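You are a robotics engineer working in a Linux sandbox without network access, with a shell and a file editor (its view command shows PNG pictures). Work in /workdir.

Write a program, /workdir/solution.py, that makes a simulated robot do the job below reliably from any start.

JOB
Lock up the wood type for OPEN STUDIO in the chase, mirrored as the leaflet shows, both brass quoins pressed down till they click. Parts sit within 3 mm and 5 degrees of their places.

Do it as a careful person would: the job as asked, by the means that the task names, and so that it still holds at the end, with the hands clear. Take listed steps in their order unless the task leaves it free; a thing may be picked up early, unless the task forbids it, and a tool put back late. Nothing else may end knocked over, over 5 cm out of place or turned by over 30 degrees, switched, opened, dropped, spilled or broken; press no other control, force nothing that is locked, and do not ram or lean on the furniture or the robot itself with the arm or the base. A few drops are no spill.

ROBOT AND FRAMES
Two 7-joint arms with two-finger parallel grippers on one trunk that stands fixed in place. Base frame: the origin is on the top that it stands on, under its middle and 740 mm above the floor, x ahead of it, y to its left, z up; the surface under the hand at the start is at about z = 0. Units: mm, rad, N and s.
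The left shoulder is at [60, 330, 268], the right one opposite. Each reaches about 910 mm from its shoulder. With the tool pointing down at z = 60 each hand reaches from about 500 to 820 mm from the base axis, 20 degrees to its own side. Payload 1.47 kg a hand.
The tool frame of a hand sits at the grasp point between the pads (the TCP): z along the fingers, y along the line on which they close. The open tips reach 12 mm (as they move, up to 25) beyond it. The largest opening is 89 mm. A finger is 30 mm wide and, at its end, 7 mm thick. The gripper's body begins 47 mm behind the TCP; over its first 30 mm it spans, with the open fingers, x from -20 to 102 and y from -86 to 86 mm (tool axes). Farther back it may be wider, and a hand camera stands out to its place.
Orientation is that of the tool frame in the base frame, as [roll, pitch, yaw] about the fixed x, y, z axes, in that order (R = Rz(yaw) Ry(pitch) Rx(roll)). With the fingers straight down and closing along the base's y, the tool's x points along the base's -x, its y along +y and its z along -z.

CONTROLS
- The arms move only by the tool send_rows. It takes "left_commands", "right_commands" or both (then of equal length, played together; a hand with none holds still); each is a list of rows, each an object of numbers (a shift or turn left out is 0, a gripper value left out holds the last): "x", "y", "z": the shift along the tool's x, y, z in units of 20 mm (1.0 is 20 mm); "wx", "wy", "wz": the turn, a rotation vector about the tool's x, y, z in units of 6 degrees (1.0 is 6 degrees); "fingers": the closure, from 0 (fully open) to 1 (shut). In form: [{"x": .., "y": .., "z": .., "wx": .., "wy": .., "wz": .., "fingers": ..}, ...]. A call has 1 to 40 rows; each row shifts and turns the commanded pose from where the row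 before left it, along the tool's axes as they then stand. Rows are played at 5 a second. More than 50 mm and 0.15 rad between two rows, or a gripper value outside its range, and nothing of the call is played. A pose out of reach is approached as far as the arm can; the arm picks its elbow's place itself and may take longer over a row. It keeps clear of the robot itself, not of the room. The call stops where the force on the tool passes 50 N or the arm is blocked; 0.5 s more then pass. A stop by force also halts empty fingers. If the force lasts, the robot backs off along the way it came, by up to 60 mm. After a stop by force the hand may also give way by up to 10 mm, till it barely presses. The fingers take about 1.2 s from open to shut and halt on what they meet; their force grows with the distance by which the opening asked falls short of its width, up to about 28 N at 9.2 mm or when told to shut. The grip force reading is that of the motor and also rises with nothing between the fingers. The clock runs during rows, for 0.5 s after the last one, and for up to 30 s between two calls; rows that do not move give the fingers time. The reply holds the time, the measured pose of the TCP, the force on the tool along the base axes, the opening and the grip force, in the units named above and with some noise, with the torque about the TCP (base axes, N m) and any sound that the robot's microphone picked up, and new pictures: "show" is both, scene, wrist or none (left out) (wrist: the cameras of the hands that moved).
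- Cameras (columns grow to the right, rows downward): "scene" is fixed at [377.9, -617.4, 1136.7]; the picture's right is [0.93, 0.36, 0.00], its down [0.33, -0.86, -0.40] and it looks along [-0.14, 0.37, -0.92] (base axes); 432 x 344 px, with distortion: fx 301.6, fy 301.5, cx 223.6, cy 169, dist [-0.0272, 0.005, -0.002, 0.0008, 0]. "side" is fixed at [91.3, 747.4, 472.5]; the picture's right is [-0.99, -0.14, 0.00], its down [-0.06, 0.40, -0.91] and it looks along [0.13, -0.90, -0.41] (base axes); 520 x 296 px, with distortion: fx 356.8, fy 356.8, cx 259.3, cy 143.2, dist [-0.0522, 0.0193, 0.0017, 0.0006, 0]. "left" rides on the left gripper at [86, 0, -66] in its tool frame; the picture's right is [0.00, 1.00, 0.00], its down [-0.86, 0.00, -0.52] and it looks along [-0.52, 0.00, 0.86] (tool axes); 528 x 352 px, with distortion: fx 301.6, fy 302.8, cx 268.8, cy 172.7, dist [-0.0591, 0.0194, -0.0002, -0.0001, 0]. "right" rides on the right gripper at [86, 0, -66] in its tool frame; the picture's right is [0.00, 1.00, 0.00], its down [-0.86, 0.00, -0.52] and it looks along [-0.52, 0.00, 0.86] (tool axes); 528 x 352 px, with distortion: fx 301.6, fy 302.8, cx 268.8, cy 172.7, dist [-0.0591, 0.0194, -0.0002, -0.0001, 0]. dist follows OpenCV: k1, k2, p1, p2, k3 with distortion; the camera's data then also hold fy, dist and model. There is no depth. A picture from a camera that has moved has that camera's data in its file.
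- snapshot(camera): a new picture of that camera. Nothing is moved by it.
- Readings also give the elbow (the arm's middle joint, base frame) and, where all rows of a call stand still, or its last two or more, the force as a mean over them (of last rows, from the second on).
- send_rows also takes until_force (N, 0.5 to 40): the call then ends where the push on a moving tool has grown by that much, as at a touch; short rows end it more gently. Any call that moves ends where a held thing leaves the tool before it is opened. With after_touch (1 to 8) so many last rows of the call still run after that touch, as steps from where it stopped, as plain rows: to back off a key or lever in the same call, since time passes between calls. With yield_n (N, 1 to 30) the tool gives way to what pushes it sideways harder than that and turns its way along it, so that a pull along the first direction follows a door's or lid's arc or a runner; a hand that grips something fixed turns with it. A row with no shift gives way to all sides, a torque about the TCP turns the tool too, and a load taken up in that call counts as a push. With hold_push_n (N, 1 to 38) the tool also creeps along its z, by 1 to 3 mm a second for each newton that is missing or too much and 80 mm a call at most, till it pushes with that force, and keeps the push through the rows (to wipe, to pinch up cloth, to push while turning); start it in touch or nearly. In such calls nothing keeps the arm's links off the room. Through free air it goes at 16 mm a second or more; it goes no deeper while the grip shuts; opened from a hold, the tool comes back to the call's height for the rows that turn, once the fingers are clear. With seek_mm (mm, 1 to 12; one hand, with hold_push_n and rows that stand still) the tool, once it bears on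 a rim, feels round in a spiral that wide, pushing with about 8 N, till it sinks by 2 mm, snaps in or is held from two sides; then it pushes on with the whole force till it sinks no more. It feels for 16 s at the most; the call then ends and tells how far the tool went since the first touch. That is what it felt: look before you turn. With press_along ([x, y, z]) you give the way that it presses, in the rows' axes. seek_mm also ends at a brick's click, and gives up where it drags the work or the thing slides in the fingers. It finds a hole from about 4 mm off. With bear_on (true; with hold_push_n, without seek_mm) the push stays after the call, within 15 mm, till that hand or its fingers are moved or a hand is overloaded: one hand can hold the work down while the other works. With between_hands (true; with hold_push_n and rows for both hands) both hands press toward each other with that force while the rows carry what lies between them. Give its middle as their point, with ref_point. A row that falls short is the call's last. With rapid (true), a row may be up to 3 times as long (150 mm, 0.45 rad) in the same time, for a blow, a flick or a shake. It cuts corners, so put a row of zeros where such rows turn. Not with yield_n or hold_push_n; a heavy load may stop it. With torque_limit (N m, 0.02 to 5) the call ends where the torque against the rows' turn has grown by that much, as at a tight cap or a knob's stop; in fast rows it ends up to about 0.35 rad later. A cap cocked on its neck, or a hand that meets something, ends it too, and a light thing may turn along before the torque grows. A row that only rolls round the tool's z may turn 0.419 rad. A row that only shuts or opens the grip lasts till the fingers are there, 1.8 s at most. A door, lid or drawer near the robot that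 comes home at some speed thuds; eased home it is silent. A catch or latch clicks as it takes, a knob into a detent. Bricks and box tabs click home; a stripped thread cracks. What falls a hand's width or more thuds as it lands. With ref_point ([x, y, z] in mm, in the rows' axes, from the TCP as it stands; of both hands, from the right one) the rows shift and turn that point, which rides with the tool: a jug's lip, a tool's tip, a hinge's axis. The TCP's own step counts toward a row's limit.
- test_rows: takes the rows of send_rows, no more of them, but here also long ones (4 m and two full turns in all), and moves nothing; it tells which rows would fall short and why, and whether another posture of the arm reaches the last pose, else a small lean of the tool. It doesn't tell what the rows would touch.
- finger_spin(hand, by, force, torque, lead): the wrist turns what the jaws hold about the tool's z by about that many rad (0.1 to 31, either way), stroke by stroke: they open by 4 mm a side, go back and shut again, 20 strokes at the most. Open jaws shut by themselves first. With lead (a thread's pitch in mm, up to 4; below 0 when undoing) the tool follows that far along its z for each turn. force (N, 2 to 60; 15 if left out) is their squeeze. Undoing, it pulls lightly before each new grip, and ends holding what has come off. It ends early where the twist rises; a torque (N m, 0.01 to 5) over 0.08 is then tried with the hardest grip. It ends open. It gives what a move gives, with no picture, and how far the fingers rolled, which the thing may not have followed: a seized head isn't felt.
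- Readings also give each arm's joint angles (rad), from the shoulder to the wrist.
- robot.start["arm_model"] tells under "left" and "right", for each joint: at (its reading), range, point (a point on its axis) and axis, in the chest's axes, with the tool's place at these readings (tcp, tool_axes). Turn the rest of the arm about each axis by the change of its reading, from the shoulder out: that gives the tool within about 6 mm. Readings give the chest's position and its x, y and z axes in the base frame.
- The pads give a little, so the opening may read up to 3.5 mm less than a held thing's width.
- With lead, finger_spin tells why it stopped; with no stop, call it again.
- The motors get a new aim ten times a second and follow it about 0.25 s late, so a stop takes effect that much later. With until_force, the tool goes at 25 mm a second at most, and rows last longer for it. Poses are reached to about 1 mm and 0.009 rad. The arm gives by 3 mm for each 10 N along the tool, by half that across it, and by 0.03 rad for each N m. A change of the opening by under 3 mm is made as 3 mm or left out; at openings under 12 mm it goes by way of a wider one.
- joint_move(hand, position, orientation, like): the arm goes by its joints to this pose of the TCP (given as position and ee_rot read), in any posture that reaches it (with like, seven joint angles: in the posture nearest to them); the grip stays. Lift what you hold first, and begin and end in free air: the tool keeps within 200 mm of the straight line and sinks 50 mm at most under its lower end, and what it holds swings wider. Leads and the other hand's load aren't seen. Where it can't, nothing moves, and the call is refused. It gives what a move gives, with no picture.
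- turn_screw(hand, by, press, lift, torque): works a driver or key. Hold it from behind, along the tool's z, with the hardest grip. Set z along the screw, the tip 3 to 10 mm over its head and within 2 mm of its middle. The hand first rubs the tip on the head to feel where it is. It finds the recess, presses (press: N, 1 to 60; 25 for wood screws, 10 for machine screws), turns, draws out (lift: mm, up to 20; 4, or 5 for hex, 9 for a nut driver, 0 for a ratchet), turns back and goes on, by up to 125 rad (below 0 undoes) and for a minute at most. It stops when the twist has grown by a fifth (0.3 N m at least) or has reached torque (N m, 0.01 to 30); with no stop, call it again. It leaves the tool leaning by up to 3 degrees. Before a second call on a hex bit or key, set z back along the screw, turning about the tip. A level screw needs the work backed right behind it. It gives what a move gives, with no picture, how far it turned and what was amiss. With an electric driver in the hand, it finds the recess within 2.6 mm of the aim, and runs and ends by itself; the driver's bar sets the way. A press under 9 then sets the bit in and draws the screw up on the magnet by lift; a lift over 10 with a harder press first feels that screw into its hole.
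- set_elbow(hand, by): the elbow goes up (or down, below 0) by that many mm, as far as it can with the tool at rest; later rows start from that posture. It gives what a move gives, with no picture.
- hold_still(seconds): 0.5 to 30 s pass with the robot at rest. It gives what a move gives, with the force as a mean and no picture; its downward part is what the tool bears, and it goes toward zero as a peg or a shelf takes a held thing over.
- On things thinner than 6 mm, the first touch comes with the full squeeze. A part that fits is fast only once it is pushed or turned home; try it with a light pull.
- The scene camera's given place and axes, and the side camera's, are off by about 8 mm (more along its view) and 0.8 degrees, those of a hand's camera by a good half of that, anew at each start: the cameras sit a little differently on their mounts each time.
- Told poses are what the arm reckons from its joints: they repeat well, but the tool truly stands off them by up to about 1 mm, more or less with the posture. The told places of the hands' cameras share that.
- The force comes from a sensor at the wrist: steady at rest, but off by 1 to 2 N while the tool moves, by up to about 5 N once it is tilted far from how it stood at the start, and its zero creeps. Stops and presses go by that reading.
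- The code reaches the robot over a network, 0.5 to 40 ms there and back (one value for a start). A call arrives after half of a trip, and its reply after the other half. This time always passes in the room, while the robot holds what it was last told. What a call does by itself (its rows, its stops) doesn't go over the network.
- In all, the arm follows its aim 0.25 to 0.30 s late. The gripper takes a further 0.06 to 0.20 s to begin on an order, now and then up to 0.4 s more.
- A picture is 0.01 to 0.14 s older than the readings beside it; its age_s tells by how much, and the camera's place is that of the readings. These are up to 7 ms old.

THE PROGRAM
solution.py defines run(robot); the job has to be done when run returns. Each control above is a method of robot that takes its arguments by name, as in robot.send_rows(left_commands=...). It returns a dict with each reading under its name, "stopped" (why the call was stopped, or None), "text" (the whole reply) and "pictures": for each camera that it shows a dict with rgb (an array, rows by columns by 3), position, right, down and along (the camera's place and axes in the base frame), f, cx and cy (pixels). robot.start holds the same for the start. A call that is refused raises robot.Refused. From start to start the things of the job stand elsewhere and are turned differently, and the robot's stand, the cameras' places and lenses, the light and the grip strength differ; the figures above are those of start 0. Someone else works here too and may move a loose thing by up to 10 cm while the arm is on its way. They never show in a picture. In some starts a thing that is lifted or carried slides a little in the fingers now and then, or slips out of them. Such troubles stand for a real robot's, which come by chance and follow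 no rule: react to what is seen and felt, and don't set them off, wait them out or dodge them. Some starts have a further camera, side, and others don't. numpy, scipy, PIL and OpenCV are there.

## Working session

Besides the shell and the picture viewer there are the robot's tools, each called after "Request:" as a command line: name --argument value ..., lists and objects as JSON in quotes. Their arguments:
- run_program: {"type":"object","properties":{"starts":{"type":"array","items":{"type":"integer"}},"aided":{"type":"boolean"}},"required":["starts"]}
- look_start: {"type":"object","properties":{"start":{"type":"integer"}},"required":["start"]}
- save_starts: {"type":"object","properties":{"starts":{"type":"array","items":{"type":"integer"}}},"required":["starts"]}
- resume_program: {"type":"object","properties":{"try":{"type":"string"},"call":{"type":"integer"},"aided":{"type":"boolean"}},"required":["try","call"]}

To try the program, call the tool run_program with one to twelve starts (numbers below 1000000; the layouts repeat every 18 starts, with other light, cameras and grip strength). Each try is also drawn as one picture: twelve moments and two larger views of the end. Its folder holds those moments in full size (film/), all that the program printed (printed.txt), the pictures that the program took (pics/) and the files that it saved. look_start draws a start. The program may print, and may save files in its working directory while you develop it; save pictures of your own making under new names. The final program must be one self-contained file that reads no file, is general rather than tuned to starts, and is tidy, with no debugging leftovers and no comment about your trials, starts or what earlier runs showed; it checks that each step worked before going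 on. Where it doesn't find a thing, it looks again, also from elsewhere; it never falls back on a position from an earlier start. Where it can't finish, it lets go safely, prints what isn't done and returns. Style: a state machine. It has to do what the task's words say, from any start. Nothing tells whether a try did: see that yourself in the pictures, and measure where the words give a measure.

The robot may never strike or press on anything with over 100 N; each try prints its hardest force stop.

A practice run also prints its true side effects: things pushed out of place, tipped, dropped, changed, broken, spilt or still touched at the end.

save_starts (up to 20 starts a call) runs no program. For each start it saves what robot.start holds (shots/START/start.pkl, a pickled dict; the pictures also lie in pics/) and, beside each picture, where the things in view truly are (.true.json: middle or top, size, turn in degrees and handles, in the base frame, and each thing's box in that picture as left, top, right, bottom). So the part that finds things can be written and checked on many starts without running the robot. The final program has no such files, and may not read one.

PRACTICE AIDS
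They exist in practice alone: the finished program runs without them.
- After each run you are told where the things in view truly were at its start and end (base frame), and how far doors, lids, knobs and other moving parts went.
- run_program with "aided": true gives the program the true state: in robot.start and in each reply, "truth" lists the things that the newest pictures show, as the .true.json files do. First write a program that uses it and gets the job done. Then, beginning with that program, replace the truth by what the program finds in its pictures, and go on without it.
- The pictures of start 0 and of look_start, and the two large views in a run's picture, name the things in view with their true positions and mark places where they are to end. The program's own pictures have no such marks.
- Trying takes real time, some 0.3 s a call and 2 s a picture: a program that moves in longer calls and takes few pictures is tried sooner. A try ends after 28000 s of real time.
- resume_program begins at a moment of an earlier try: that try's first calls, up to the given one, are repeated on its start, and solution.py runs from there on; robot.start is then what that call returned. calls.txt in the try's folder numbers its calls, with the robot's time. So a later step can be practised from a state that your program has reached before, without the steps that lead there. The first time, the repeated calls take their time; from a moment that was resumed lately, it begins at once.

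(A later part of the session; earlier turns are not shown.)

```bash
cd /workdir && ls -la . src && wc -l src/*.py lib.py solution.py dev.py && cat build.sh dev.py
```

```text
.:
total 332
drwxr-xr-x  8 agent agent   4096 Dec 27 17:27 .
drwxr-xr-x 22 root  root    4096 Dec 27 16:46 ..
-rwxr-xr-x  1 agent agent    388 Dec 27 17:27 build.sh
-rw-r--r--  1 agent agent   4855 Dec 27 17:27 dev.py
-rw-r--r--  1 agent agent    539 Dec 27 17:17 devtruth.py
-rw-r--r--  1 agent agent    941 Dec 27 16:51 e1.py
-rw-r--r--  1 agent agent   2553 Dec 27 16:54 e2.py
-rw-r--r--  1 agent agent    519 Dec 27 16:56 e3.py
-rw-r--r--  1 agent agent   2442 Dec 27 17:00 e4.py
-rw-r--r--  1 agent agent   3823 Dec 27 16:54 explib.py
-rw-r--r--  1 agent agent   1094 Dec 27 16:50 geo.py
-rw-r--r--  1 agent agent    575 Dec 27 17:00 kin0.py
-rw-r--r--  1 agent agent 101047 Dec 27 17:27 lib.py
-rw-r--r--  1 agent agent    792 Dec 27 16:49 mont.py
drwxr-xr-x  2 agent agent   4096 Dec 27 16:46 pics
-rw-r--r--  1 agent agent   1114 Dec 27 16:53 rect.py
drwxr-xr-x  7 agent agent   4096 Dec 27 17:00 runs
drwxr-xr-x 20 agent agent   4096 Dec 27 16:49 shots
-rw-r--r--  1 agent agent 105895 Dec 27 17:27 solution.py
drwxr-xr-x  2 agent agent   4096 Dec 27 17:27 src
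drwxr-xr-x  3 agent agent   4096 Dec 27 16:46 start0
-rw-r--r--  1 agent agent    512 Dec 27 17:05 t1.py
-rw-r--r--  1 agent agent    931 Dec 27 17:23 t10.py
-rw-r--r--  1 agent agent    832 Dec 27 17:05 t2.py
-rw-r--r--  1 agent agent   2107 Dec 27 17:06 t3.py
-rw-r--r--  1 agent agent   1639 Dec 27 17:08 t4.py
-rw-r--r--  1 agent agent    435 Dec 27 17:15 t5.py
-rw-r--r--  1 agent agent   1428 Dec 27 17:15 t6.py
-rw-r--r--  1 agent agent   1238 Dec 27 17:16 t7.py
-rw-r--r--  1 agent agent   1916 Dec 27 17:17 t8.py
-rw-r--r--  1 agent agent    704 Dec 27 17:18 t9.py
-rw-r--r--  1 agent agent    743 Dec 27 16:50 tab.py
drwxr-xr-x  2 agent agent   4096 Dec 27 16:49 v

src:
total 120
drwxr-xr-x 2 agent agent  4096 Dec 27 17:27 .
drwxr-xr-x 8 agent agent  4096 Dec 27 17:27 ..
-rw-r--r-- 1 agent agent  4799 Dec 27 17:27 a_geometry.py
-rw-r--r-- 1 agent agent 10839 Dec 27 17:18 b_models.py
-rw-r--r-- 1 agent agent  8726 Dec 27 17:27 c_vision.py
-rw-r--r-- 1 agent agent 10921 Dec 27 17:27 d_finding.py
-rw-r--r-- 1 agent agent 11276 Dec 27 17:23 e_arm.py
-rw-r--r-- 1 agent agent  9688 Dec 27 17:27 f_bench.py
-rw-r--r-- 1 agent agent 20233 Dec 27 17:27 g_plans.py
-rw-r--r-- 1 agent agent 24558 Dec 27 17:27 h_job.py
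   148 src/a_geometry.py
   200 src/b_models.py
   162 src/c_vision.py
   208 src/d_finding.py
   226 src/e_arm.py
   194 src/f_bench.py
   357 src/g_plans.py
   497 src/h_job.py
  1999 lib.py
  2069 solution.py
    70 dev.py
  6130 total
#!/bin/bash
# build.sh [dev [stop]]
cd /workdir
python3 - "$@" <<'P'
import sys,glob
text='\n\n\n'.join(open(f).read().strip('\n') for f in sorted(glob.glob('src/*.py')))+'\n'
open('lib.py','w').write(text)
if len(sys.argv)>1: text+=open('dev.py').read().replace('__STOP__',sys.argv[2] if len(sys.argv)>2 else '0')
open('solution.py','w').write(text)
compile(text,'solution.py','exec')
P


# ================================================================== development hooks
import pickle, time, traceback, copy
np.set_printoptions(precision=1, suppress=True, linewidth=200)
STOP_AFTER = __STOP__
def true_kind(name):
    if name.startswith('letter'): return BLOCKS[name.split()[1].upper()]
    return {'star block':BLOCKS['star'],'thin reglet':REGLET,'long spacing bar':LONG_BAR,'short spacing bar':SHORT_BAR,'short quoin':SHORT_QUOIN,'long quoin':LONG_QUOIN}.get(name)
class Spy:
    def __init__(s, robot):
        s.r, s.start, s.Refused, s.n, s.clock, s.pics = robot, robot.start, robot.Refused, 0, 0, 0
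    def __getattr__(s, name):
        def call(**kw):
            s.n += 1
            out = getattr(s.r, name)(**kw)
            s.clock = out.get('clock', s.clock); s.pics += len(out.get('pictures') or {})
            if name == 'test_rows':
                if 'fall short' in out['text']: print(f'    #{s.n} test:', out['text'][:260])
                return out
            odd = {k: v for k, v in out.items() if k not in s.start and k not in ('truth', 'taken') and 'mean force' not in k}
            h = next((k[:-9] for k in kw if k.endswith('_commands')), kw.get('hand'))
            if out.get('stopped') or odd or name == 'joint_move':
                print(f'    #{s.n} {name} {h} t={s.clock:.1f} at {out.get(f"{h}_position")} F {out.get(f"{h}_contact_force")} w {out.get(f"{h}_width")}', (out.get('stopped') or '').replace('the force on the tool changed by as much as was asked','TOUCH').split('; the commanded')[0][:200], odd or '')
            return out
        return call
def _wrap_state(name):
    f = getattr(Job, name)
    def g(self):
        t = time.process_time()
        print(f'#{self.robot.n} t={self.robot.clock:.0f} {name.upper()} {self.slot.kind.name if self.slot else ""} [{self.hand.name}]') if name != 'choose' else None
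        if name == 'choose' and STOP_AFTER and self.bench.slots[STOP_AFTER - 1].part and self.way_home(self.bench.slots[STOP_AFTER - 1]) is None: return State.DONE
        out = f(self)
        if name == 'calibrate':
            print('  chase', apply(self.bench.chase, CHASE_MIDDLE), round(heading(self.bench.chase[:2, 1]), 2), 'leaflet', self.bench.leaflet[:2, 3], round(heading(self.bench.leaflet[:2, 0]), 1))
            for h in self.hands: print('  mount', (inverse(CAMERA) @ h.mount)[:3, 3], np.degrees(rotation_between(CAMERA, h.mount)), 'offset', h.offset)
        if name in ('calibrate', 'search'):
            print('  loose', ' '.join(f'{p.kind.name}({p.middle[0]:.0f},{p.middle[1]:.0f}):{p.score:.2f}' for p in self.bench.loose), 'leads', [np.int32(l[:2]).tolist() for l in self.bench.leads])
        if name == 'approach' and self.grasp:
            p, g_ = self.part, self.grasp
            print(f'  {p.kind.name} at {p.middle} up {p.pose[2,:3]} score {p.score:.2f} {g_.hand.name} w{g_.width} o{g_.opening} lean {np.degrees(np.arccos(-(p.pose@g_.pose)[2,2])):.0f} rest {g_.rest is not None} q {g_.hand.joints.round()} -> {out.name}')
        if name in ('push_home', 'press', 'inspect'):
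            print('  forme', ' '.join(f'{s.kind.name}({e[0]:.1f},{e[1]:.1f},{a:.1f}|{s.part.score:.2f})' for s in self.bench.slots[:None] if s.part and (name == 'inspect' or s in self.bench.slots[max(0, self.bench.slots.index(self.slot) - 2):]) for e, a in [self.bench.error(s)]), 'off', self.hand.offset)
        if time.process_time() - t > 6: print(f'  cpu {time.process_time() - t:.1f}')
        return out
    setattr(Job, name, g)
for _s in State:
    if _s is not State.DONE: _wrap_state(_s.name.lower())
_measure = Job.measure_load
def _m(self, hand, view):
    before = hand.load.pose
    _measure(self, hand, view)
    print(f'  in hand {hand.load.kind.name} moved {(hand.load.pose - before)[:3, 3]} turned {np.degrees(Rotation.from_matrix(hand.load.pose[:3,:3] @ before[:3,:3].T).as_rotvec())} score {hand.load.score:.2f} w {hand.width}')
Job.measure_load = _m
LOG = []
_picture = Hand.picture
def _p(self):
    view = _picture(self)
    b = JOB.bench
    LOG.append(dict(n=self.robot.n, hand=self.name, pose=view.pose, tool=self.pose, width=self.width, load=self.load and (self.load.kind.name, self.load.pose), chase=b.chase, leaflet=b.leaflet,
                    loose=[(p.kind.name, p.pose, p.score, p.grain) for p in b.loose], slots=[s.part and (s.part.pose, s.part.score, s.part.grain) for s in b.slots], fallen=[k.name for k in b.fallen], truth=self.reply.get('truth')))
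    return view
Hand.picture = _p
def run(robot):
    global JOB
    t = time.time(); spy = Spy(robot); JOB = Job(spy)
    try: JOB.run()
    except Exception: print(traceback.format_exc())
    pickle.dump(LOG, open('log.pkl', 'wb'))
    print(f'END calls {spy.n} pics {spy.pics} clock {spy.clock:.0f} wall {time.time() - t:.0f} cpu {time.process_time():.0f} troubles {JOB.troubles}')
```

```bash
cd /workdir && cat src/a_geometry.py src/b_models.py
```

```text
"""Lock up the wood type for OPEN STUDIO in the chase, as the leaflet shows it.

Lengths are in mm and angles in degrees unless a name says otherwise. A pose is a 4 x 4 matrix.
"""
import itertools
from dataclasses import dataclass, field
from enum import Enum
from functools import lru_cache

import cv2
import numpy as np
from scipy.optimize import least_squares
from scipy.spatial.transform import Rotation

# ------------------------------------------------------------------------------------ geometry

X, Y, Z = np.eye(3)


def unit(v):
    return v / np.maximum(np.linalg.norm(v, axis=-1, keepdims=True), 1e-9)


def wrap(angle):
    return (angle + 180.0) % 360.0 - 180.0


def frame(rotation=np.eye(3), position=(0, 0, 0)):
    pose = np.eye(4)
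    pose[:3, :3], pose[:3, 3] = rotation, position
    return pose


def shift(x=0.0, y=0.0, z=0.0):
    return frame(position=(x, y, z))


def turn(axis, angle):
    return frame(cv2.Rodrigues(np.radians(angle) * np.asarray(axis, float))[0])


def twist(step):
    """The pose of a shift and a rotation vector (rad)."""
    return frame(cv2.Rodrigues(np.array(step[3:], float))[0], step[:3])


def inverse(pose):
    return frame(pose[:3, :3].T, -pose[:3, :3].T @ pose[:3, 3])


def apply(pose, points):
    """The points as a pose, or each of several poses, places them."""
    points = np.asarray(points, float)
    if pose.ndim == 3:
        return points @ pose[:, :3, :3].transpose(0, 2, 1) + pose[:, None, :3, 3]
    return points @ pose[:3, :3].T + pose[:3, 3]


def moved(pose, offset):
    return frame(pose[:3, :3], pose[:3, 3] + offset)


def rotation_between(a, b):
    """The rotation vector (rad, in the axes of pose a) that turns a into b."""
    return Rotation.from_matrix(a[:3, :3].T @ b[:3, :3]).as_rotvec()


def angle_between(a, b):
    return np.degrees(np.arccos(np.clip((np.sum(a[:3, :3] * b[:3, :3]) - 1) / 2, -1, 1)))


def distance(a, b):
    return np.linalg.norm(a[:3, 3] - b[:3, 3])


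def blend(a, b, share):
    return moved(a @ twist(np.r_[0, 0, 0, share * rotation_between(a, b)]), share * (b[:3, 3] - a[:3, 3]))


def heading(vector):
    return np.degrees(np.arctan2(vector[..., 1], vector[..., 0]))


def direction(angle):
    return np.array([np.cos(np.radians(angle)), np.sin(np.radians(angle)), 0.0])


@dataclass
class Box:
    pose: np.ndarray
    half: np.ndarray

    @staticmethod
    def between(low, high, pose=np.eye(4)):
        low, high = np.array(low, float), np.array(high, float)
        return Box(pose @ shift(*(low + high) / 2), np.abs(high - low) / 2)

    def placed(self, pose):
        return Box(pose @ self.pose, self.half)

    def corners(self):
        return apply(self.pose, np.array(list(itertools.product((-1, 1), repeat=3))) * self.half)

    def bounds(self):
        extent = np.abs(self.pose[:3, :3]) @ self.half
        return self.pose[:3, 3] - extent, self.pose[:3, 3] + extent

    def surface(self, spacing):
        ticks = [np.linspace(-h, h, int(np.ceil(2 * h / spacing)) + 1) for h in self.half]
        grid = np.stack(np.meshgrid(*ticks), -1).reshape(-1, 3)
        return apply(self.pose, grid[(np.abs(grid) > self.half - 1e-6).any(1)])

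    def gap(self, points):
        """The signed distance of each point from the box."""
        over = np.abs((points - self.pose[:3, 3]) @ self.pose[:3, :3]) - self.half
        return np.linalg.norm(np.maximum(over, 0), axis=-1) + np.minimum(over.max(-1), 0)

    def hides(self, points, eye):
        """Whether the box stands between the eye and each point."""
        start = (points - self.pose[:3, 3]) @ self.pose[:3, :3]
        way = (eye - points) @ self.pose[:3, :3] + 1e-9
        a, b = (-self.half - start) / way, (self.half - start) / way
        return np.maximum(np.minimum(a, b).max(-1), 0.003) < np.minimum(np.maximum(a, b).min(-1), 1)



class Column(Box):
    """An upright cylinder that stands on the table."""

    def __init__(self, foot, radius, height):
        super().__init__(shift(foot[0], foot[1], height / 2), np.array([radius, radius, height / 2]))

    def gap(self, points):
        local = points - self.pose[:3, 3]
        return np.maximum(np.linalg.norm(local[..., :2], axis=-1) - self.half[0], np.abs(local[..., 2]) - self.half[2])


def clearance(points, obstacles, enough=25.0):
    """The least gap between the points and the obstacles, up to `enough`."""
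    points = points.reshape(-1, 3)
    low, high, least = points.min(0), points.max(0), enough
    for obstacle in obstacles:
        start, end = obstacle.bounds()
        if (start - least < high).all() and (end + least > low).all():
            near = points[((points > start - abs(least)) & (points < end + abs(least))).all(1)]
            least = min(least, obstacle.gap(near).min(initial=enough))
    return least

# ------------------------------------------------------------------------------------ what things look like

WARM, COLD, RED, DARK, LIGHT = range(5)
# For each kind of edge: the mix of log colours that is greater inside it than outside.
POLARITY = np.array([[1, 0, -1], [-1, 0, 1], [1, -1, 0], [0, -1, 0], [0, 1, 0]], float)


@dataclass
class Edges:
    """Points along edges, with the normals of the two faces that meet there."""
    point: np.ndarray
    tangent: np.ndarray
    first: np.ndarray
    second: np.ndarray
    style: np.ndarray
    crease: np.ndarray

    @staticmethod
    def join(pieces):
        return Edges(*(np.concatenate(column) for column in zip(*(vars(e).values() for e in pieces))))

    @staticmethod
    def line(a, b, first, second, style, spacing, crease=False):
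        a, b = np.array(a, float), np.array(b, float)
        count = max(1, int(round(np.linalg.norm(b - a) / spacing)))
        point = a + (b - a) * ((np.arange(count) + 0.5) / count)[:, None]
        return Edges(point, *(np.tile(v, (count, 1)) for v in (unit(b - a), first, second)),
                     np.full(count, style), np.full(count, crease))

    @staticmethod
    def prism(ring, low, high, style, spacing, crease=False):
        """The edges of an upright prism; its matter lies to the left of the ring's way round."""
        ring = np.c_[ring, np.zeros(len(ring))]
        ahead = np.roll(ring, -1, 0)
        sides = np.cross(unit(ahead - ring), Z)
        pieces = []
        for a, b, side, before in zip(ring, ahead, sides, np.roll(sides, 1, 0)):
            pieces.append(Edges.line(a + high * Z, b + high * Z, Z, side, style, spacing, crease))
            pieces.append(Edges.line(a + low * Z, b + low * Z, side, -Z, style, spacing, crease))
            if crease:
                pieces.append(Edges.line(a + low * Z, a + high * Z, before, side, style, spacing, crease))
        return Edges.join(pieces)

    def placed(self, pose):
        rotation = pose[:3, :3].T
        return Edges(apply(pose, self.point), self.tangent @ rotation, self.first @ rotation,
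                     self.second @ rotation, self.style, self.crease)

    def only(self, keep):
        return Edges(*(column[keep] for column in vars(self).values()))


def rectangle(x0, y0, x1, y1):
    return np.array([(x0, y0), (x1, y0), (x1, y1), (x0, y1)], float)


def rounded(*corners):
    """A ring through corners given as (x, y) or (x, y, radius)."""
    points, ring = np.array([corner[:2] for corner in corners], float), []
    for corner, before, at, after in zip(corners, np.roll(points, 1, 0), points, np.roll(points, -1, 0)):
        radius = corner[2] if len(corner) > 2 else 0
        for t in np.linspace(0, np.pi / 2, 2 + int(radius / 2)) if radius else [0]:
            point = at + radius * (unit(before - at) * (1 - np.sin(t)) + unit(after - at) * (1 - np.cos(t)))
            if not ring or min(np.linalg.norm(point - ring[k]) for k in (0, -1)) > 0.8:
                ring.append(point)
    return np.array(ring)


def with_half_turn(*corners):
    """The ring made of these corners and their half turn about the middle."""
    return rounded(*corners, *((-c[0], -c[1], *c[2:]) for c in corners))


# The raised, mirrored faces of the type, with y toward the top of the letter.
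GLYPHS = {
    'star': [np.array([(4.6 if k % 2 else 9.8) * direction(90 + 30 * k)[:2] for k in range(12)])],
    'O': [with_half_turn((13.1, -22.4, 13), (13.1, 22.4, 13)), with_half_turn((6.3, 16, 6.2), (6.3, -16, 6.2))],
    'P': [rounded((4.8, -22.4), (11.7, -22.4), (11.7, 22.4), (-11.7, 22.4, 13), (-11.7, -6.2, 13), (4.8, -6.2)),
          rounded((4.8, 0.2), (-4.9, 0.2, 6), (-4.9, 16, 6), (4.8, 16))],
    'E': [rounded((-10.5, -22.4), (10.5, -22.4), (10.5, 22.4), (-10.5, 22.4), (-10.5, 16), (3.8, 16), (3.8, 3.1),
                  (-7.2, 3.1), (-7.2, -3.1), (3.8, -3.1), (3.8, -16), (-10.5, -16))],
    'N': [with_half_turn((-14.1, -22.4), (-6.5, -22.4), (7.3, 7.3), (7.3, -22.4), (14.1, -22.4))],
    'S': [with_half_turn((-11.9, -22.4, 11.8), (11.9, -22.4, 11.8), (11.9, -8), (5.5, -8), (5.5, -16, 5.4),
                         (-5.5, -16, 5.4), (-5.5, -3.9, 5.5), (11.9, -2.3, 11.5))],
    'T': [rounded((-3.4, -22.4), (3.4, -22.4), (3.4, 16), (11.2, 16), (11.2, 22.4), (-11.2, 22.4), (-11.2, 16),
                  (-3.4, 16))],
    'U': [rounded((-13.6, -22.4, 13.5), (13.6, -22.4, 13.5), (13.6, 22.4), (6.8, 22.4), (6.8, -16, 6.7),
                  (-6.8, -16, 6.7), (-6.8, 22.4), (-13.6, 22.4))],
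    'D': [rounded((-12.6, -22.4, 13), (12.6, -22.4), (12.6, 22.4), (-12.6, 22.4, 13)),
          rounded((5.8, -16), (-5.8, -16, 7), (-5.8, 16, 7), (5.8, 16))],
    'I': [rectangle(-3.4, -22.4, 3.4, 22.4)],
}
RELIEF = 3.0


class Kind:
    """A sort of part. Its frame lies in its middle: x across it, y along it, z up as it stands in the chase."""

    def __init__(self, name, stuff, size, reversible=True, taper=None):
        self.name, self.stuff, self.size = name, stuff, np.array(size, float)
        self.glyph = GLYPHS.get(name, [])
        x, y, z = self.size / 2
        self.box = Box(np.eye(4), self.size / 2)
        top = z - RELIEF if self.glyph else z
        self.body = Box.between((-x, -y, -z), (x, y, top))
        section = rectangle(-x, -z, x, top)
        if taper:
            inset, rise = taper
            section = np.array([(inset - x, -z), (x - inset, -z), (x, rise - z), (x, z), (-x, z), (-x, rise - z)])
        near, far = (np.array([(a, end, b) for a, b in section]) for end in (-y, y))
        self.corners = np.r_[near, far]
        self.faces = [near, far[::-1]] + [np.array([near[k], near[k - 1], far[k - 1], far[k]]) for k in range(len(near))]
        self.core = Box(self.body.pose, self.body.half - 2).surface(6)
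        style = RED if stuff == 'dark' else WARM
        self.edges = Edges.join([Edges.prism(section, -y, y, style, 2.5 + y / 40, True).placed(turn(X, 90))] +
                                [Edges.prism(ring, top, z, RED if name == 'star' else COLD, 2.5)
                                 for ring in self.glyph])
        self.face = np.zeros((4 * int(size[1]), 4 * int(size[0])), np.uint8)
        cv2.fillPoly(self.face, [np.int32((ring + (x, y)) * 4) for ring in self.glyph], 1)
        rolls = [0] if self.glyph or taper else [0, 180] if x != z else [0, 90, 180, 270]
        self.alike = [turn(Z, yaw) @ turn(Y, roll) for yaw in ([0, 180] if reversible else [0]) for roll in rolls]
        self.rests = []
        for rest in [turn(Y, roll) for roll in (0, 90, -90, 180)] + [turn(X, a) for a in (90, -90) if y < 30]:
            if not any((rest @ same)[2] @ known[2] > 0.5 for known in self.rests for same in self.alike):
                self.rests.append(rest)

    def extent(self, pose):
        """The part's size along the axes in which the pose is given."""
        return np.abs(pose[:3, :3]) @ self.size

    def nearest_alike(self, pose, other):
        """Of the poses that look like this one, the nearest to the other."""
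        return min((pose @ same for same in self.alike), key=lambda option: angle_between(option, other))

    def upright(self, pose):
        return max((pose @ same)[2, 2] for same in self.alike) > 0.8

    def unhidden(self, pose, eye):
        """Which edge points the part itself leaves in sight."""
        points, eye = self.edges.point, apply(inverse(pose), eye)
        if not self.glyph:
            return np.ones(len(points), bool)
        seen = ~Box(self.body.pose, self.body.half - 0.2).hides(points, eye)
        top = self.size[2] / 2
        if eye[2] > top + 10:
            crossing = points + (eye - points) * ((top - points[:, 2]) / (eye[2] - points[:, 2]))[:, None]
            column, row = np.int32(4 * (crossing + self.size / 2)[:, :2]).T
            within = (column >= 0) & (column < self.face.shape[1]) & (row >= 0) & (row < self.face.shape[0])
            within &= (points[:, 2] < top - 1) & (self.edges.style == WARM)
            seen[within] &= self.face[row[within], column[within]] == 0
        return seen


BLOCK_LENGTH, BLOCK_HEIGHT = 50.0, 23.0
BLOCKS = {name: Kind(name, 'wood', (width, BLOCK_LENGTH, BLOCK_HEIGHT), reversible=name not in 'PETUD')
          for name, width in dict(star=22, O=30, P=27, E=25, N=32, S=28, T=26, U=31, D=29, I=13).items()}
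REGLET = Kind('reglet', 'wood', (12, 158, 18))
LONG_BAR = Kind('long bar', 'dark', (18, 158, 18))
SHORT_BAR = Kind('short bar', 'dark', (18, 112, 18))
LONG_QUOIN = Kind('long quoin', 'brass', (16, 56, 22), taper=(2, 7))
SHORT_QUOIN = Kind('short quoin', 'brass', (16, 40, 22), taper=(2, 7))
KINDS = [*BLOCKS.values(), REGLET, LONG_BAR, SHORT_BAR, LONG_QUOIN, SHORT_QUOIN]

# The chase's frame: x to the right and y toward the red head bar, as the leaflet draws it,
# with the origin on the stone, in the inner corner where the type is packed.
WIDTH, DEPTH, WALL, WALL_HEIGHT = 192.5, 147.0, 16.0, 14.0
STONE_HEIGHT, RIM = 20.0, (22.0, 26.0)
LUG = 5.0
LUGS = [Box.between((x - 2.5, -DEPTH, 0), (x + 2.5, LUG - DEPTH, WALL_HEIGHT)) for x in (-48, -110)]
LUGS += [Box.between((-WIDTH, y - 2.5, 0), (LUG - WIDTH, y + 2.5, WALL_HEIGHT)) for y in (-33, -79)]
WALLS = [Box.between((-WIDTH - WALL, 0, 0), (WALL, WALL, WALL_HEIGHT)),
         Box.between((-WIDTH - WALL, -DEPTH - WALL, 0), (WALL, -DEPTH, WALL_HEIGHT)),
         Box.between((0, -DEPTH, 0), (WALL, 0, WALL_HEIGHT)),
         Box.between((-WIDTH - WALL, -DEPTH, 0), (-WIDTH, 0, WALL_HEIGHT))]
STONE = Box.between((-WIDTH - WALL - RIM[0], -DEPTH - WALL - RIM[1], -STONE_HEIGHT), (WALL + RIM[0], WALL + RIM[1], 0))
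CHASE_MIDDLE = np.array([-WIDTH / 2, -DEPTH / 2, 0])


def chase_edges():
    pieces = [Edges.prism(rectangle(-WIDTH - WALL, -DEPTH - WALL, WALL, WALL), 0, WALL_HEIGHT, DARK, 6),
              Edges.prism(rectangle(-WIDTH, -DEPTH, 0, 0)[::-1], 0, WALL_HEIGHT, DARK, 6)]
    for x in (-WIDTH, 0):
        outward = np.sign(x + 1) * 1e-3 * X - Z
        pieces.append(Edges.line((x, 2, WALL_HEIGHT), (x, WALL - 2, WALL_HEIGHT), Z, outward, RED, 3))
    circle = np.array([4.2 * direction(a)[:2] for a in range(0, 360, 45)])
    for centre in rectangle(-WIDTH - WALL / 2, -DEPTH - WALL / 2, WALL / 2, WALL / 2):
        pieces.append(Edges.prism(circle + centre, WALL_HEIGHT, WALL_HEIGHT + 0.4, LIGHT, 6))
    edges = Edges.join(pieces)
    return edges.only(np.min([lug.gap(edges.point) for lug in LUGS], 0) > 4)


CHASE_EDGES = chase_edges()

# The leaflet's frame: on the table at the middle of its foot, x pointing away from its reader.
SHEET_WIDTH, SHEET_LENGTH = 420.0, 297.0
SHEET_PLANE = shift(z=5) @ turn(Y, -59.7)
SHEET = Box.between((0, -SHEET_WIDTH / 2, -6), (SHEET_LENGTH, SHEET_WIDTH / 2, 0), SHEET_PLANE)
SHEET_EDGES = Edges.prism(rectangle(0, -SHEET_WIDTH / 2, SHEET_LENGTH, SHEET_WIDTH / 2), -0.5, 0, LIGHT, 10)
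SHEET_EDGES = SHEET_EDGES.placed(SHEET_PLANE)
```

```bash
cd /workdir && cat src/c_vision.py src/d_finding.py
```

```text
# ------------------------------------------------------------------------------------ pictures

def ramp(value, low, high):
    return np.clip((value - low) / (high - low), 0, 1)


class View:
    """A picture, the pose of its camera, and the boxes that stand in its way."""

    def __init__(self, picture, pose=None, screens=()):
        axes = np.array([picture['right'], picture['down'], picture['along']], float).T
        self.pose = frame(Rotation.from_matrix(axes).as_matrix(), picture['position']) if pose is None else pose
        self.screens = list(screens)
        self.focal = np.array([picture['f'], picture.get('fy', picture['f'])], float)
        self.centre = np.array([picture['cx'], picture['cy']], float)
        self.lens = np.array(picture.get('dist', np.zeros(5)), float)
        self.rgb = cv2.GaussianBlur(np.asarray(picture['rgb'], np.float32), (0, 0), 0.7)
        self.size = np.array(self.rgb.shape[1::-1])
        chroma = -np.diff(np.log(self.rgb + 8), axis=2)
        grey = (np.abs(chroma.sum(2)) < 0.22) & (self.rgb[..., 1] > 45)
        self.chroma = chroma - (np.median(chroma[grey], 0) if grey.any() else 0)
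        self.red = ramp(self.chroma[..., 0] - self.chroma[..., 1], 0.25, 0.4)
        self.warm = ramp(self.chroma.sum(2), 0.1, 0.3) * (1 - self.red)

    @property
    def eye(self):
        return self.pose[:3, 3]

    def grain(self, point):
        """The size of a pixel at that point."""
        return np.linalg.norm(point - self.eye, axis=-1) / self.focal[0]

    def project(self, points):
        local = (points - self.eye) @ self.pose[:3, :3]
        flat = np.clip(local[..., :2] / np.maximum(local[..., 2:], 1.0), -3, 3)
        x, y = flat[..., 0], flat[..., 1]
        k1, k2, p1, p2, k3 = self.lens
        r2 = np.minimum(x * x + y * y, 2.0)
        radial = 1 + r2 * (k1 + r2 * (k2 + r2 * k3))
        bent = np.stack([x * radial + 2 * p1 * x * y + p2 * (r2 + 2 * x * x),
                         y * radial + 2 * p2 * x * y + p1 * (r2 + 2 * y * y)], -1)
        return np.where(local[..., 2:] > 1.0, bent * self.focal + self.centre, -1e3)

    def rays(self, pixels):
        matrix = np.array([[self.focal[0], 0, self.centre[0]], [0, self.focal[1], self.centre[1]], [0, 0, 1]])
        flat = cv2.undistortPoints(np.array(pixels, float).reshape(-1, 1, 2), matrix, self.lens).reshape(-1, 2)
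        return np.c_[flat, np.ones(len(flat))] @ self.pose[:3, :3].T

    def at_height(self, pixels, height):
        rays = self.rays(pixels)
        return self.eye + rays * ((height - self.eye[2]) / np.minimum(rays[:, 2], -1e-3))[:, None]

    def inside(self, pixels, border=3):
        return ((pixels > border) & (pixels < self.size - 1 - border)).all(-1)

    def shows(self, points, screens=(), border=3):
        seen = self.inside(self.project(points), border)
        for screen in itertools.chain(self.screens, screens):
            seen &= ~screen.hides(points, self.eye)
        return seen

    def sample(self, pixels, image=None):
        pixels = pixels.astype(np.float32)
        return cv2.remap(self.rgb if image is None else image, pixels[..., 0], pixels[..., 1],
                         cv2.INTER_LINEAR, borderMode=cv2.BORDER_REPLICATE)

    def paint(self, image, rings, value, origin=0.0, scale=1):
        """Fills rings of 3-D points into an image that begins at the pixel `origin`."""
        cv2.fillPoly(image, [np.int32(16 * ((self.project(ring) - origin + 0.5) * scale - 0.5)) for ring in rings],
                     value, shift=4)

    def paint_solid(self, image, corners, value, origin=0.0, scale=1):
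        if (((corners - self.eye) @ self.pose[:3, 2]) > 5).all():
            hull = cv2.convexHull(np.float32(self.project(corners)), returnPoints=False)
            self.paint(image, [corners[hull[:, 0]]], value, origin, scale)

    def covered(self, boxes, border=0):
        """The pixels that the boxes and the view's own screens take up."""
        mask = np.zeros(self.size[::-1], np.uint8)
        for box in itertools.chain(self.screens, boxes):
            self.paint_solid(mask, box.corners(), 1)
        return cv2.dilate(mask, np.ones((2 * border + 1,) * 2, np.uint8)) > 0

    def visible_edges(self, edges, screens=()):
        """The edges in sight, and which of them are outlines rather than creases."""
        toward = unit(self.eye - edges.point)
        first, second = (edges.first * toward).sum(1), (edges.second * toward).sum(1)
        outline = (first > 0) != (second > 0)
        keep = outline | (edges.crease & (np.minimum(first, second) > 0.12))
        keep[keep] = self.shows(edges.point[keep], screens)
        return edges.only(keep), outline[keep]

    def find_edges(self, edges, outline, reach):
        """For each edge point: its pixel, outward normal, the offset to the best edge found, and its strength."""
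        pixel = self.project(edges.point)
        along = unit(self.project(edges.point + 0.5 * edges.tangent) - pixel)
        normal = along[:, ::-1] * (1, -1)
        outward = self.project(edges.point + unit(edges.first + edges.second)) - pixel
        normal *= np.where((normal * outward).sum(1) < 0, -1, 1)[:, None]
        steps = np.arange(-np.ceil(2 * reach) - 2, np.ceil(2 * reach) + 2.1, 0.5)
        line = pixel[:, None] + steps[:, None] * normal[:, None]
        profile = sum(self.sample(line + k * along[:, None]) for k in (-0.8, 0, 0.8)) / 3
        change = profile[:, 4:-2] - profile[:, 2:-4]
        inner, outer = profile[:, :-6], profile[:, 6:]
        grey = change.mean(2, keepdims=True)
        slope = np.sqrt(grey[..., 0] ** 2 + 3 * ((change - grey) ** 2).sum(2))
        level = 25 + 0.5 * (inner + outer).mean(2)
        sense = (np.log((inner + 8) / (outer + 8)) * POLARITY[edges.style][:, None]).sum(2)
        gate = np.where(outline[:, None], np.clip(0.45 + 7 * sense, 0.1, 1), 0.8)
        strength = gate * np.tanh(np.maximum(slope - 1.2, 0) / level / 0.09)
        offsets = steps[3:-3]
        peak = (slope >= np.roll(slope, 1, 1)) & (slope > np.roll(slope, -1, 1))
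        peak[:, [0, -1]] = False
        best = np.argmax(peak * strength * np.exp(-0.5 * (offsets / reach) ** 2), 1)
        row = np.arange(len(best))
        before, at, after = (slope[row, best + k] for k in (-1, 0, 1))
        fine = np.clip(0.25 * (after - before) / np.maximum(2 * at - before - after, 1e-3), -0.3, 0.3)
        return pixel, normal, offsets[best] + fine, (peak * strength)[row, best]


FLAT = np.array([30, 30, 1e-3, 1e-5, 1e-5, 0.5])
LOOSE = np.array([30, 30, 8, 0.01, 0.01, 0.5])
FREE = np.array([30, 30, 30, 0.5, 0.5, 0.5])


def fit_pose(views, edges, pose, spread, reaches=(3, 2, 1.5, 1, 1), screens=(), axes=np.eye(4), sieve=None):
    """Moves a model onto the edges in the pictures.

    `spread` says how far it may shift and turn (rad) along the given axes. Returns the pose, the
    share of its edges that the pictures bear out, and how many edge points were in sight.
    """
    pivot = frame(axes[:3, :3], apply(pose, edges.point.mean(0)))
    start, total, support, count = inverse(pivot) @ pose, np.zeros(6), 0.0, 0
    for reach in reaches:
        placed = edges.placed(pose)
        rows, offsets, strengths, weights = [], [], [], []
        for view in views:
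            seen, outline = view.visible_edges(placed.only(sieve(pose, view.eye)) if sieve else placed, screens)
            if not len(outline):
                continue
            pixel, normal, offset, strength = view.find_edges(seen, outline, reach)
            pull = np.stack([((view.project(seen.point + 0.2 * axis) - pixel) * normal).sum(1) / 0.2
                             for axis in pivot[:3, :3].T], 1)
            lever = (seen.point - pivot[:3, 3]) @ pivot[:3, :3] - total[:3]
            rows.append(np.c_[pull, np.cross(lever, pull)])
            offsets.append(offset)
            strengths.append(strength)
            weights.append(np.where(outline, 1.0, 0.5))
        count = sum(map(len, offsets))
        if count < 8:
            return pose, 0.0, count
        rows, offsets, strengths, weights = map(np.concatenate, (rows, offsets, strengths, weights))
        step = np.zeros(6)
        for scale in (reach, 0.6 * reach, 0.4 * reach, 0.4 * reach):
            weight = weights * strengths / (1 + ((offsets - rows @ step) / scale) ** 2) / 0.8 ** 2
            step = np.linalg.solve(rows.T @ (rows * weight[:, None]) + np.diag(spread ** -2.0),
                                   rows.T @ (weight * offsets) - total / spread ** 2)
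        total += step
        pose = pivot @ twist(total) @ start
        support = np.average(strengths * np.exp(-0.5 * ((offsets - rows @ step) / 0.8) ** 2), weights=weights)
    return pose, support, count

# ------------------------------------------------------------------------------------ finding things

TABLE = Box.between((-60, -740, -40), (790, 740, 0))
HUES = dict(dark=(10, 34), wood=(37, 56), brass=(44, 90))


@dataclass(eq=False)
class Part:
    """A part as last seen. `score` says how well it matched, `grain` is that picture's mm per pixel."""
    kind: Kind
    pose: np.ndarray
    score: float = 0.0
    grain: float = 9.0

    @property
    def middle(self):
        return self.pose[:3, 3]

    @property
    def box(self):
        return self.kind.box.placed(self.pose)

    @property
    def body(self):
        return self.kind.body.placed(self.pose)


def likeness(view, kind, pose, screens=()):
    """How much of the picture round this pose the part's faces explain, each with one colour, from 0 to 1."""
    pixels = view.project(apply(pose, kind.box.corners()))
    low = np.clip(np.int32(pixels.min(0)) - 5, 0, view.size)
    high = np.clip(np.int32(pixels.max(0)) + 6, 0, view.size)
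    if (high - low < 12).any():
        return 0.0
    eye = apply(inverse(pose), view.eye)
    faces = [face for face in kind.faces if np.cross(face[1] - face[0], face[2] - face[1]) @ (eye - face[0]) > 0]
    labels = np.zeros(3 * (high - low)[::-1], np.uint8)
    for label, face in enumerate(faces, 3):
        view.paint(labels, [apply(pose, face)], label, low, 3)
    body = labels > 0
    for depth in np.linspace(RELIEF, 0, 4) if kind.glyph else ():
        rings = [apply(pose, np.c_[ring, np.full(len(ring), kind.size[2] / 2 - depth)]) for ring in kind.glyph]
        relief = np.zeros_like(labels)
        view.paint(relief, rings, 1, low, 3)
        facing = eye[2] > kind.size[2] / 2
        labels[(relief > 0) & (facing | ~body)] = 1 if facing and depth == 0 else 2
    outline = labels[1::3, 1::3] > 0
    use = cv2.dilate(np.uint8(outline), np.ones((9, 9))) > 0
    core = apply(pose, kind.core)
    for screen in itertools.chain(view.screens, screens):
        mask = np.zeros(use.shape, np.uint8)
        view.paint_solid(mask, screen.corners(), 1, low)
        if mask.any():
            use &= (cv2.dilate(mask, np.ones((3, 3))) == 0) | (outline & ~screen.hides(core, view.eye).any())
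    if (use & outline).sum() < 60:
        return 0.0
    layers = np.stack([cv2.resize(np.float32(labels == label), tuple(high - low), interpolation=cv2.INTER_AREA)
                       for label in range(3 + len(faces))], -1)
    window = np.s_[low[1]:high[1], low[0]:high[0]]
    rgb = view.rgb[window][use]
    total = unexplained = 0.0
    for blur, seen in ((1.0, rgb.mean(1, keepdims=True)), (1.4, 1.5 * np.diff(rgb, axis=1))):
        drawn = cv2.GaussianBlur(layers, (0, 0), blur)[use]
        ridge = 0.05 * np.eye(drawn.shape[1])
        seen = seen - seen.mean(0)
        unexplained += ((seen - drawn @ np.linalg.solve(drawn.T @ drawn + ridge, drawn.T @ seen)) ** 2).sum()
        total += (seen ** 2).sum() + 9 * len(seen)
    matter = drawn[:, 3:].sum(1) ** 4
    chroma = matter @ view.chroma[window][use] / max(matter.sum(), 1e-6)
    least, most = HUES[kind.stuff]
    fitting = ramp(chroma.sum(), 0.08, 0.2) * (1 - 0.4 * ramp(max(least - heading(chroma), heading(chroma) - most), 0, 10))
    if kind.glyph and drawn[:, 1].max() > 0.7:
        ink = drawn[:, 1] ** 4 @ view.chroma[window][use] / (drawn[:, 1] ** 4).sum()
        fitting *= 0.6 + 0.4 * ramp(ink[0] - chroma[0] if kind.name == 'star' else (chroma - ink).sum(), 0, 0.08)
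    return fitting * (1 - unexplained / total)


def match(views, kind, pose, spread, reaches, screens=(), axes=np.eye(4)):
    """Fits a part to the pictures from a pose near the true one."""
    pose, support, count = fit_pose(views, kind.edges, pose, spread, reaches, screens, axes, kind.unhidden)
    look = np.mean([likeness(view, kind, pose, screens) for view in views])
    grain = min(view.grain(pose[:3, 3]) for view in views)
    return Part(kind, pose, 0.7 * look + 0.3 * support if count >= 20 else 0.0, grain)


def footprints(view, ground, ignored, screens, step=1.5):
    """Rectangles (pose, width, length) of the wood or brass things that stand on a level, and if each is seen whole."""
    rim = view.at_height(rectangle(0, 0, *view.size), ground)[:, :2]
    low = np.maximum(np.maximum(rim.min(0), view.eye[:2] - 500), TABLE.corners().min(0)[:2])
    high = np.minimum(np.minimum(rim.max(0), view.eye[:2] + 500), TABLE.corners().max(0)[:2])
    if (high - low < 20).any():
        return []
    grid = np.stack(np.meshgrid(*(np.arange(a, b, step) for a, b in zip(low, high)), [ground]), -1)[:, :, 0]
    warm = np.float32(view.warm * ~ignored)
    blind = np.float32(view.covered(screens))
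    disc = cv2.getStructuringElement(cv2.MORPH_ELLIPSE, (7, 7))
    standing, unseen = np.ones(grid.shape[:2], np.uint8), np.zeros(grid.shape[:2], np.uint8)
    for height in (1, 8, 15):
        pixels = view.project(grid + height * Z)
        out = ~view.inside(pixels, 1) | (view.sample(pixels, blind) > 0.5)
        standing &= cv2.morphologyEx(np.uint8((view.sample(pixels, warm) > 0.4) & ~out), cv2.MORPH_CLOSE, disc)
        unseen |= out
    unseen = cv2.dilate(unseen, disc)
    count, labels, stats, _ = cv2.connectedComponentsWithStats(standing)
    found = []
    for label in np.flatnonzero(stats[1:, cv2.CC_STAT_AREA] * step ** 2 > 170) + 1:
        cells = labels == label
        centre, (width, length), angle = cv2.minAreaRect(np.float32(grid[cells][:, :2]))
        if width > length:
            width, length, angle = length, width, angle + 90
        halo = 4 * view.grain(np.array([*centre, ground])) - step
        found.append((shift(*centre, ground) @ turn(Z, angle), width - halo, length - halo, not unseen[cells].any()))
    return found


def identify(view, footprint, width, length, fallen=(), screens=()):
    """The parts that could stand on this footprint, the best match first. Kinds in `fallen` may lie any way up."""
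    reach = max(2.5, 4 / view.grain(footprint[:3, 3]))
    options = []
    for kind in KINDS:
        for rest in kind.rests if kind in fallen else kind.rests[:1 if kind.glyph else 2]:
            tried = []
            for yaw in (0, 90, 180, 270):
                lie = turn(Z, yaw) @ rest
                across, along, height = kind.extent(lie)
                if abs(width - across) < 10 and abs(length - along) < 12 and \
                        all(angle_between(kind.nearest_alike(lie, other), other) > 1 for other in tried):
                    tried.append(lie)
                    options.append(match([view], kind, footprint @ shift(z=height / 2) @ lie, FLAT,
                                         (reach, 2, 1.2), screens))
    return sorted(options, key=lambda part: -part.score)


def find_chase(views):
    """The chase's rough pose from its red head bar, or None."""
    best, pose = 0.0, None
    for view in views:
        count, labels, stats, _ = cv2.connectedComponentsWithStats(np.uint8((view.red > 0.9) & (view.rgb[..., 0] > 70)))
        for label in np.flatnonzero(stats[1:, cv2.CC_STAT_AREA] > 40) + 1:
            points = view.at_height(np.argwhere(labels == label)[:, ::-1], STONE_HEIGHT + WALL_HEIGHT)
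            centre, (width, length), angle = cv2.minAreaRect(np.float32(points[:, :2]))
            if width > length:
                width, length, angle = length, width, angle + 90
            if abs(length - WIDTH) > 25 or not 8 < width < 40 or TABLE.gap(np.array([*centre, 0])) > 0:
                continue
            for yaw in (angle + 90, angle - 90):
                guess = shift(*centre, STONE_HEIGHT) @ turn(Z, yaw) @ shift(WIDTH / 2, -WALL / 2)
                guess, support, seen = fit_pose([view], CHASE_EDGES, guess, LOOSE, (5, 4, 3, 2, 1.5, 1))
                worth = (support - 0.35) * seen / np.linalg.norm(view.eye - guess[:3, 3])
                if worth > best:
                    best, pose = worth, shift(*guess[:2, 3], STONE_HEIGHT) @ turn(Z, heading(guess[:2, 0]))
    return pose


def find_leaflet(views, chase):
    """The pose of the leaflet that stands beyond the chase's head, or None."""
    edges = SHEET_EDGES.only(SHEET_EDGES.first[:, 2] > 0.1)
    inner, outer = (edges.point[::2] + k * edges.second[::2] for k in (-5, 9))
    ahead = chase @ shift(-WIDTH / 2, 0, -STONE_HEIGHT) @ turn(Z, 90)
    grid = np.stack(np.meshgrid(np.arange(50, 260, 7), np.arange(-200, 200, 7), [0]), -1).reshape(-1, 1, 3)
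    lights = [np.where(view.covered([STONE.placed(chase)], 2), np.nan, np.log(cv2.blur(view.rgb[..., 2], (3, 3)) + 8))
              for view in views]
    best, pose = -np.inf, None
    for yaw in range(-20, 21, 2):
        total = 0
        for view, light in zip(views, lights):
            a, b = (view.project(apply(ahead, grid + apply(turn(Z, yaw), ring))) for ring in (inner, outer))
            contrast = np.nan_to_num(np.clip(view.sample(a, light) - view.sample(b, light), -0.3, 0.3) - 0.1)
            total = total + (contrast * view.inside(a) * view.inside(b)).sum(1)
        if total.max() > best:
            best, pose = total.max(), ahead @ shift(*grid[total.argmax(), 0]) @ turn(Z, yaw)
    return fit_pose(views, SHEET_EDGES, pose, FLAT, (6, 4, 3, 3))[0] if best > 2 else None


def calibrate(shots, chase):
    """A hand camera's pose on its tool and the chase's pose, from (view, tool pose) pairs that show the chase."""
    sightings = []
    for view, tool in shots:
        guess = find_chase([view])
        guess = chase if guess is None else guess
        walls = [box.placed(guess) for box in WALLS + LUGS]
        pose = fit_pose([view], CHASE_EDGES, guess, LOOSE, (6, 4, 3, 2))[0]
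        for reaches in (3, 2, 1.5), (1.5, 1, 1):
            pose, support, count = fit_pose([view], CHASE_EDGES, pose, FREE, reaches, walls)
            walls = [box.placed(pose) for box in WALLS + LUGS]
        edges, outline = view.visible_edges(CHASE_EDGES.placed(pose), walls)
        pixel, normal, offset, strength = view.find_edges(edges, outline, 1.5)
        good = (strength > 0.4) & (np.abs(offset) < 1.2)
        if support > 0.5 and good.sum() > 80:
            sightings.append((view, tool, apply(inverse(pose), edges.point[good]), normal[good],
                              (pixel + normal * offset[:, None])[good]))
    if len(sightings) < 3:
        return None

    def unpack(x):
        return CAMERA @ twist(x[:6]), chase @ twist([x[6], x[7], 0, 0, 0, x[8]])

    def misfit(x):
        mount, pose = unpack(x)
        slack = x[9:].reshape(-1, 3)
        errors = [x[:3] / 8, x[3:6] / 0.015, x[9:] / 0.25]
        for (view, tool, points, normal, pixel), own in zip(sightings, slack):
            view.pose = moved(tool, own) @ mount
            errors.append(((view.project(apply(pose, points)) - pixel) * normal).sum(1) / 0.7)
        return np.concatenate(errors)

    return unpack(least_squares(misfit, np.zeros(9 + 3 * len(sightings)), loss='soft_l1', x_scale='jac').x)
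```

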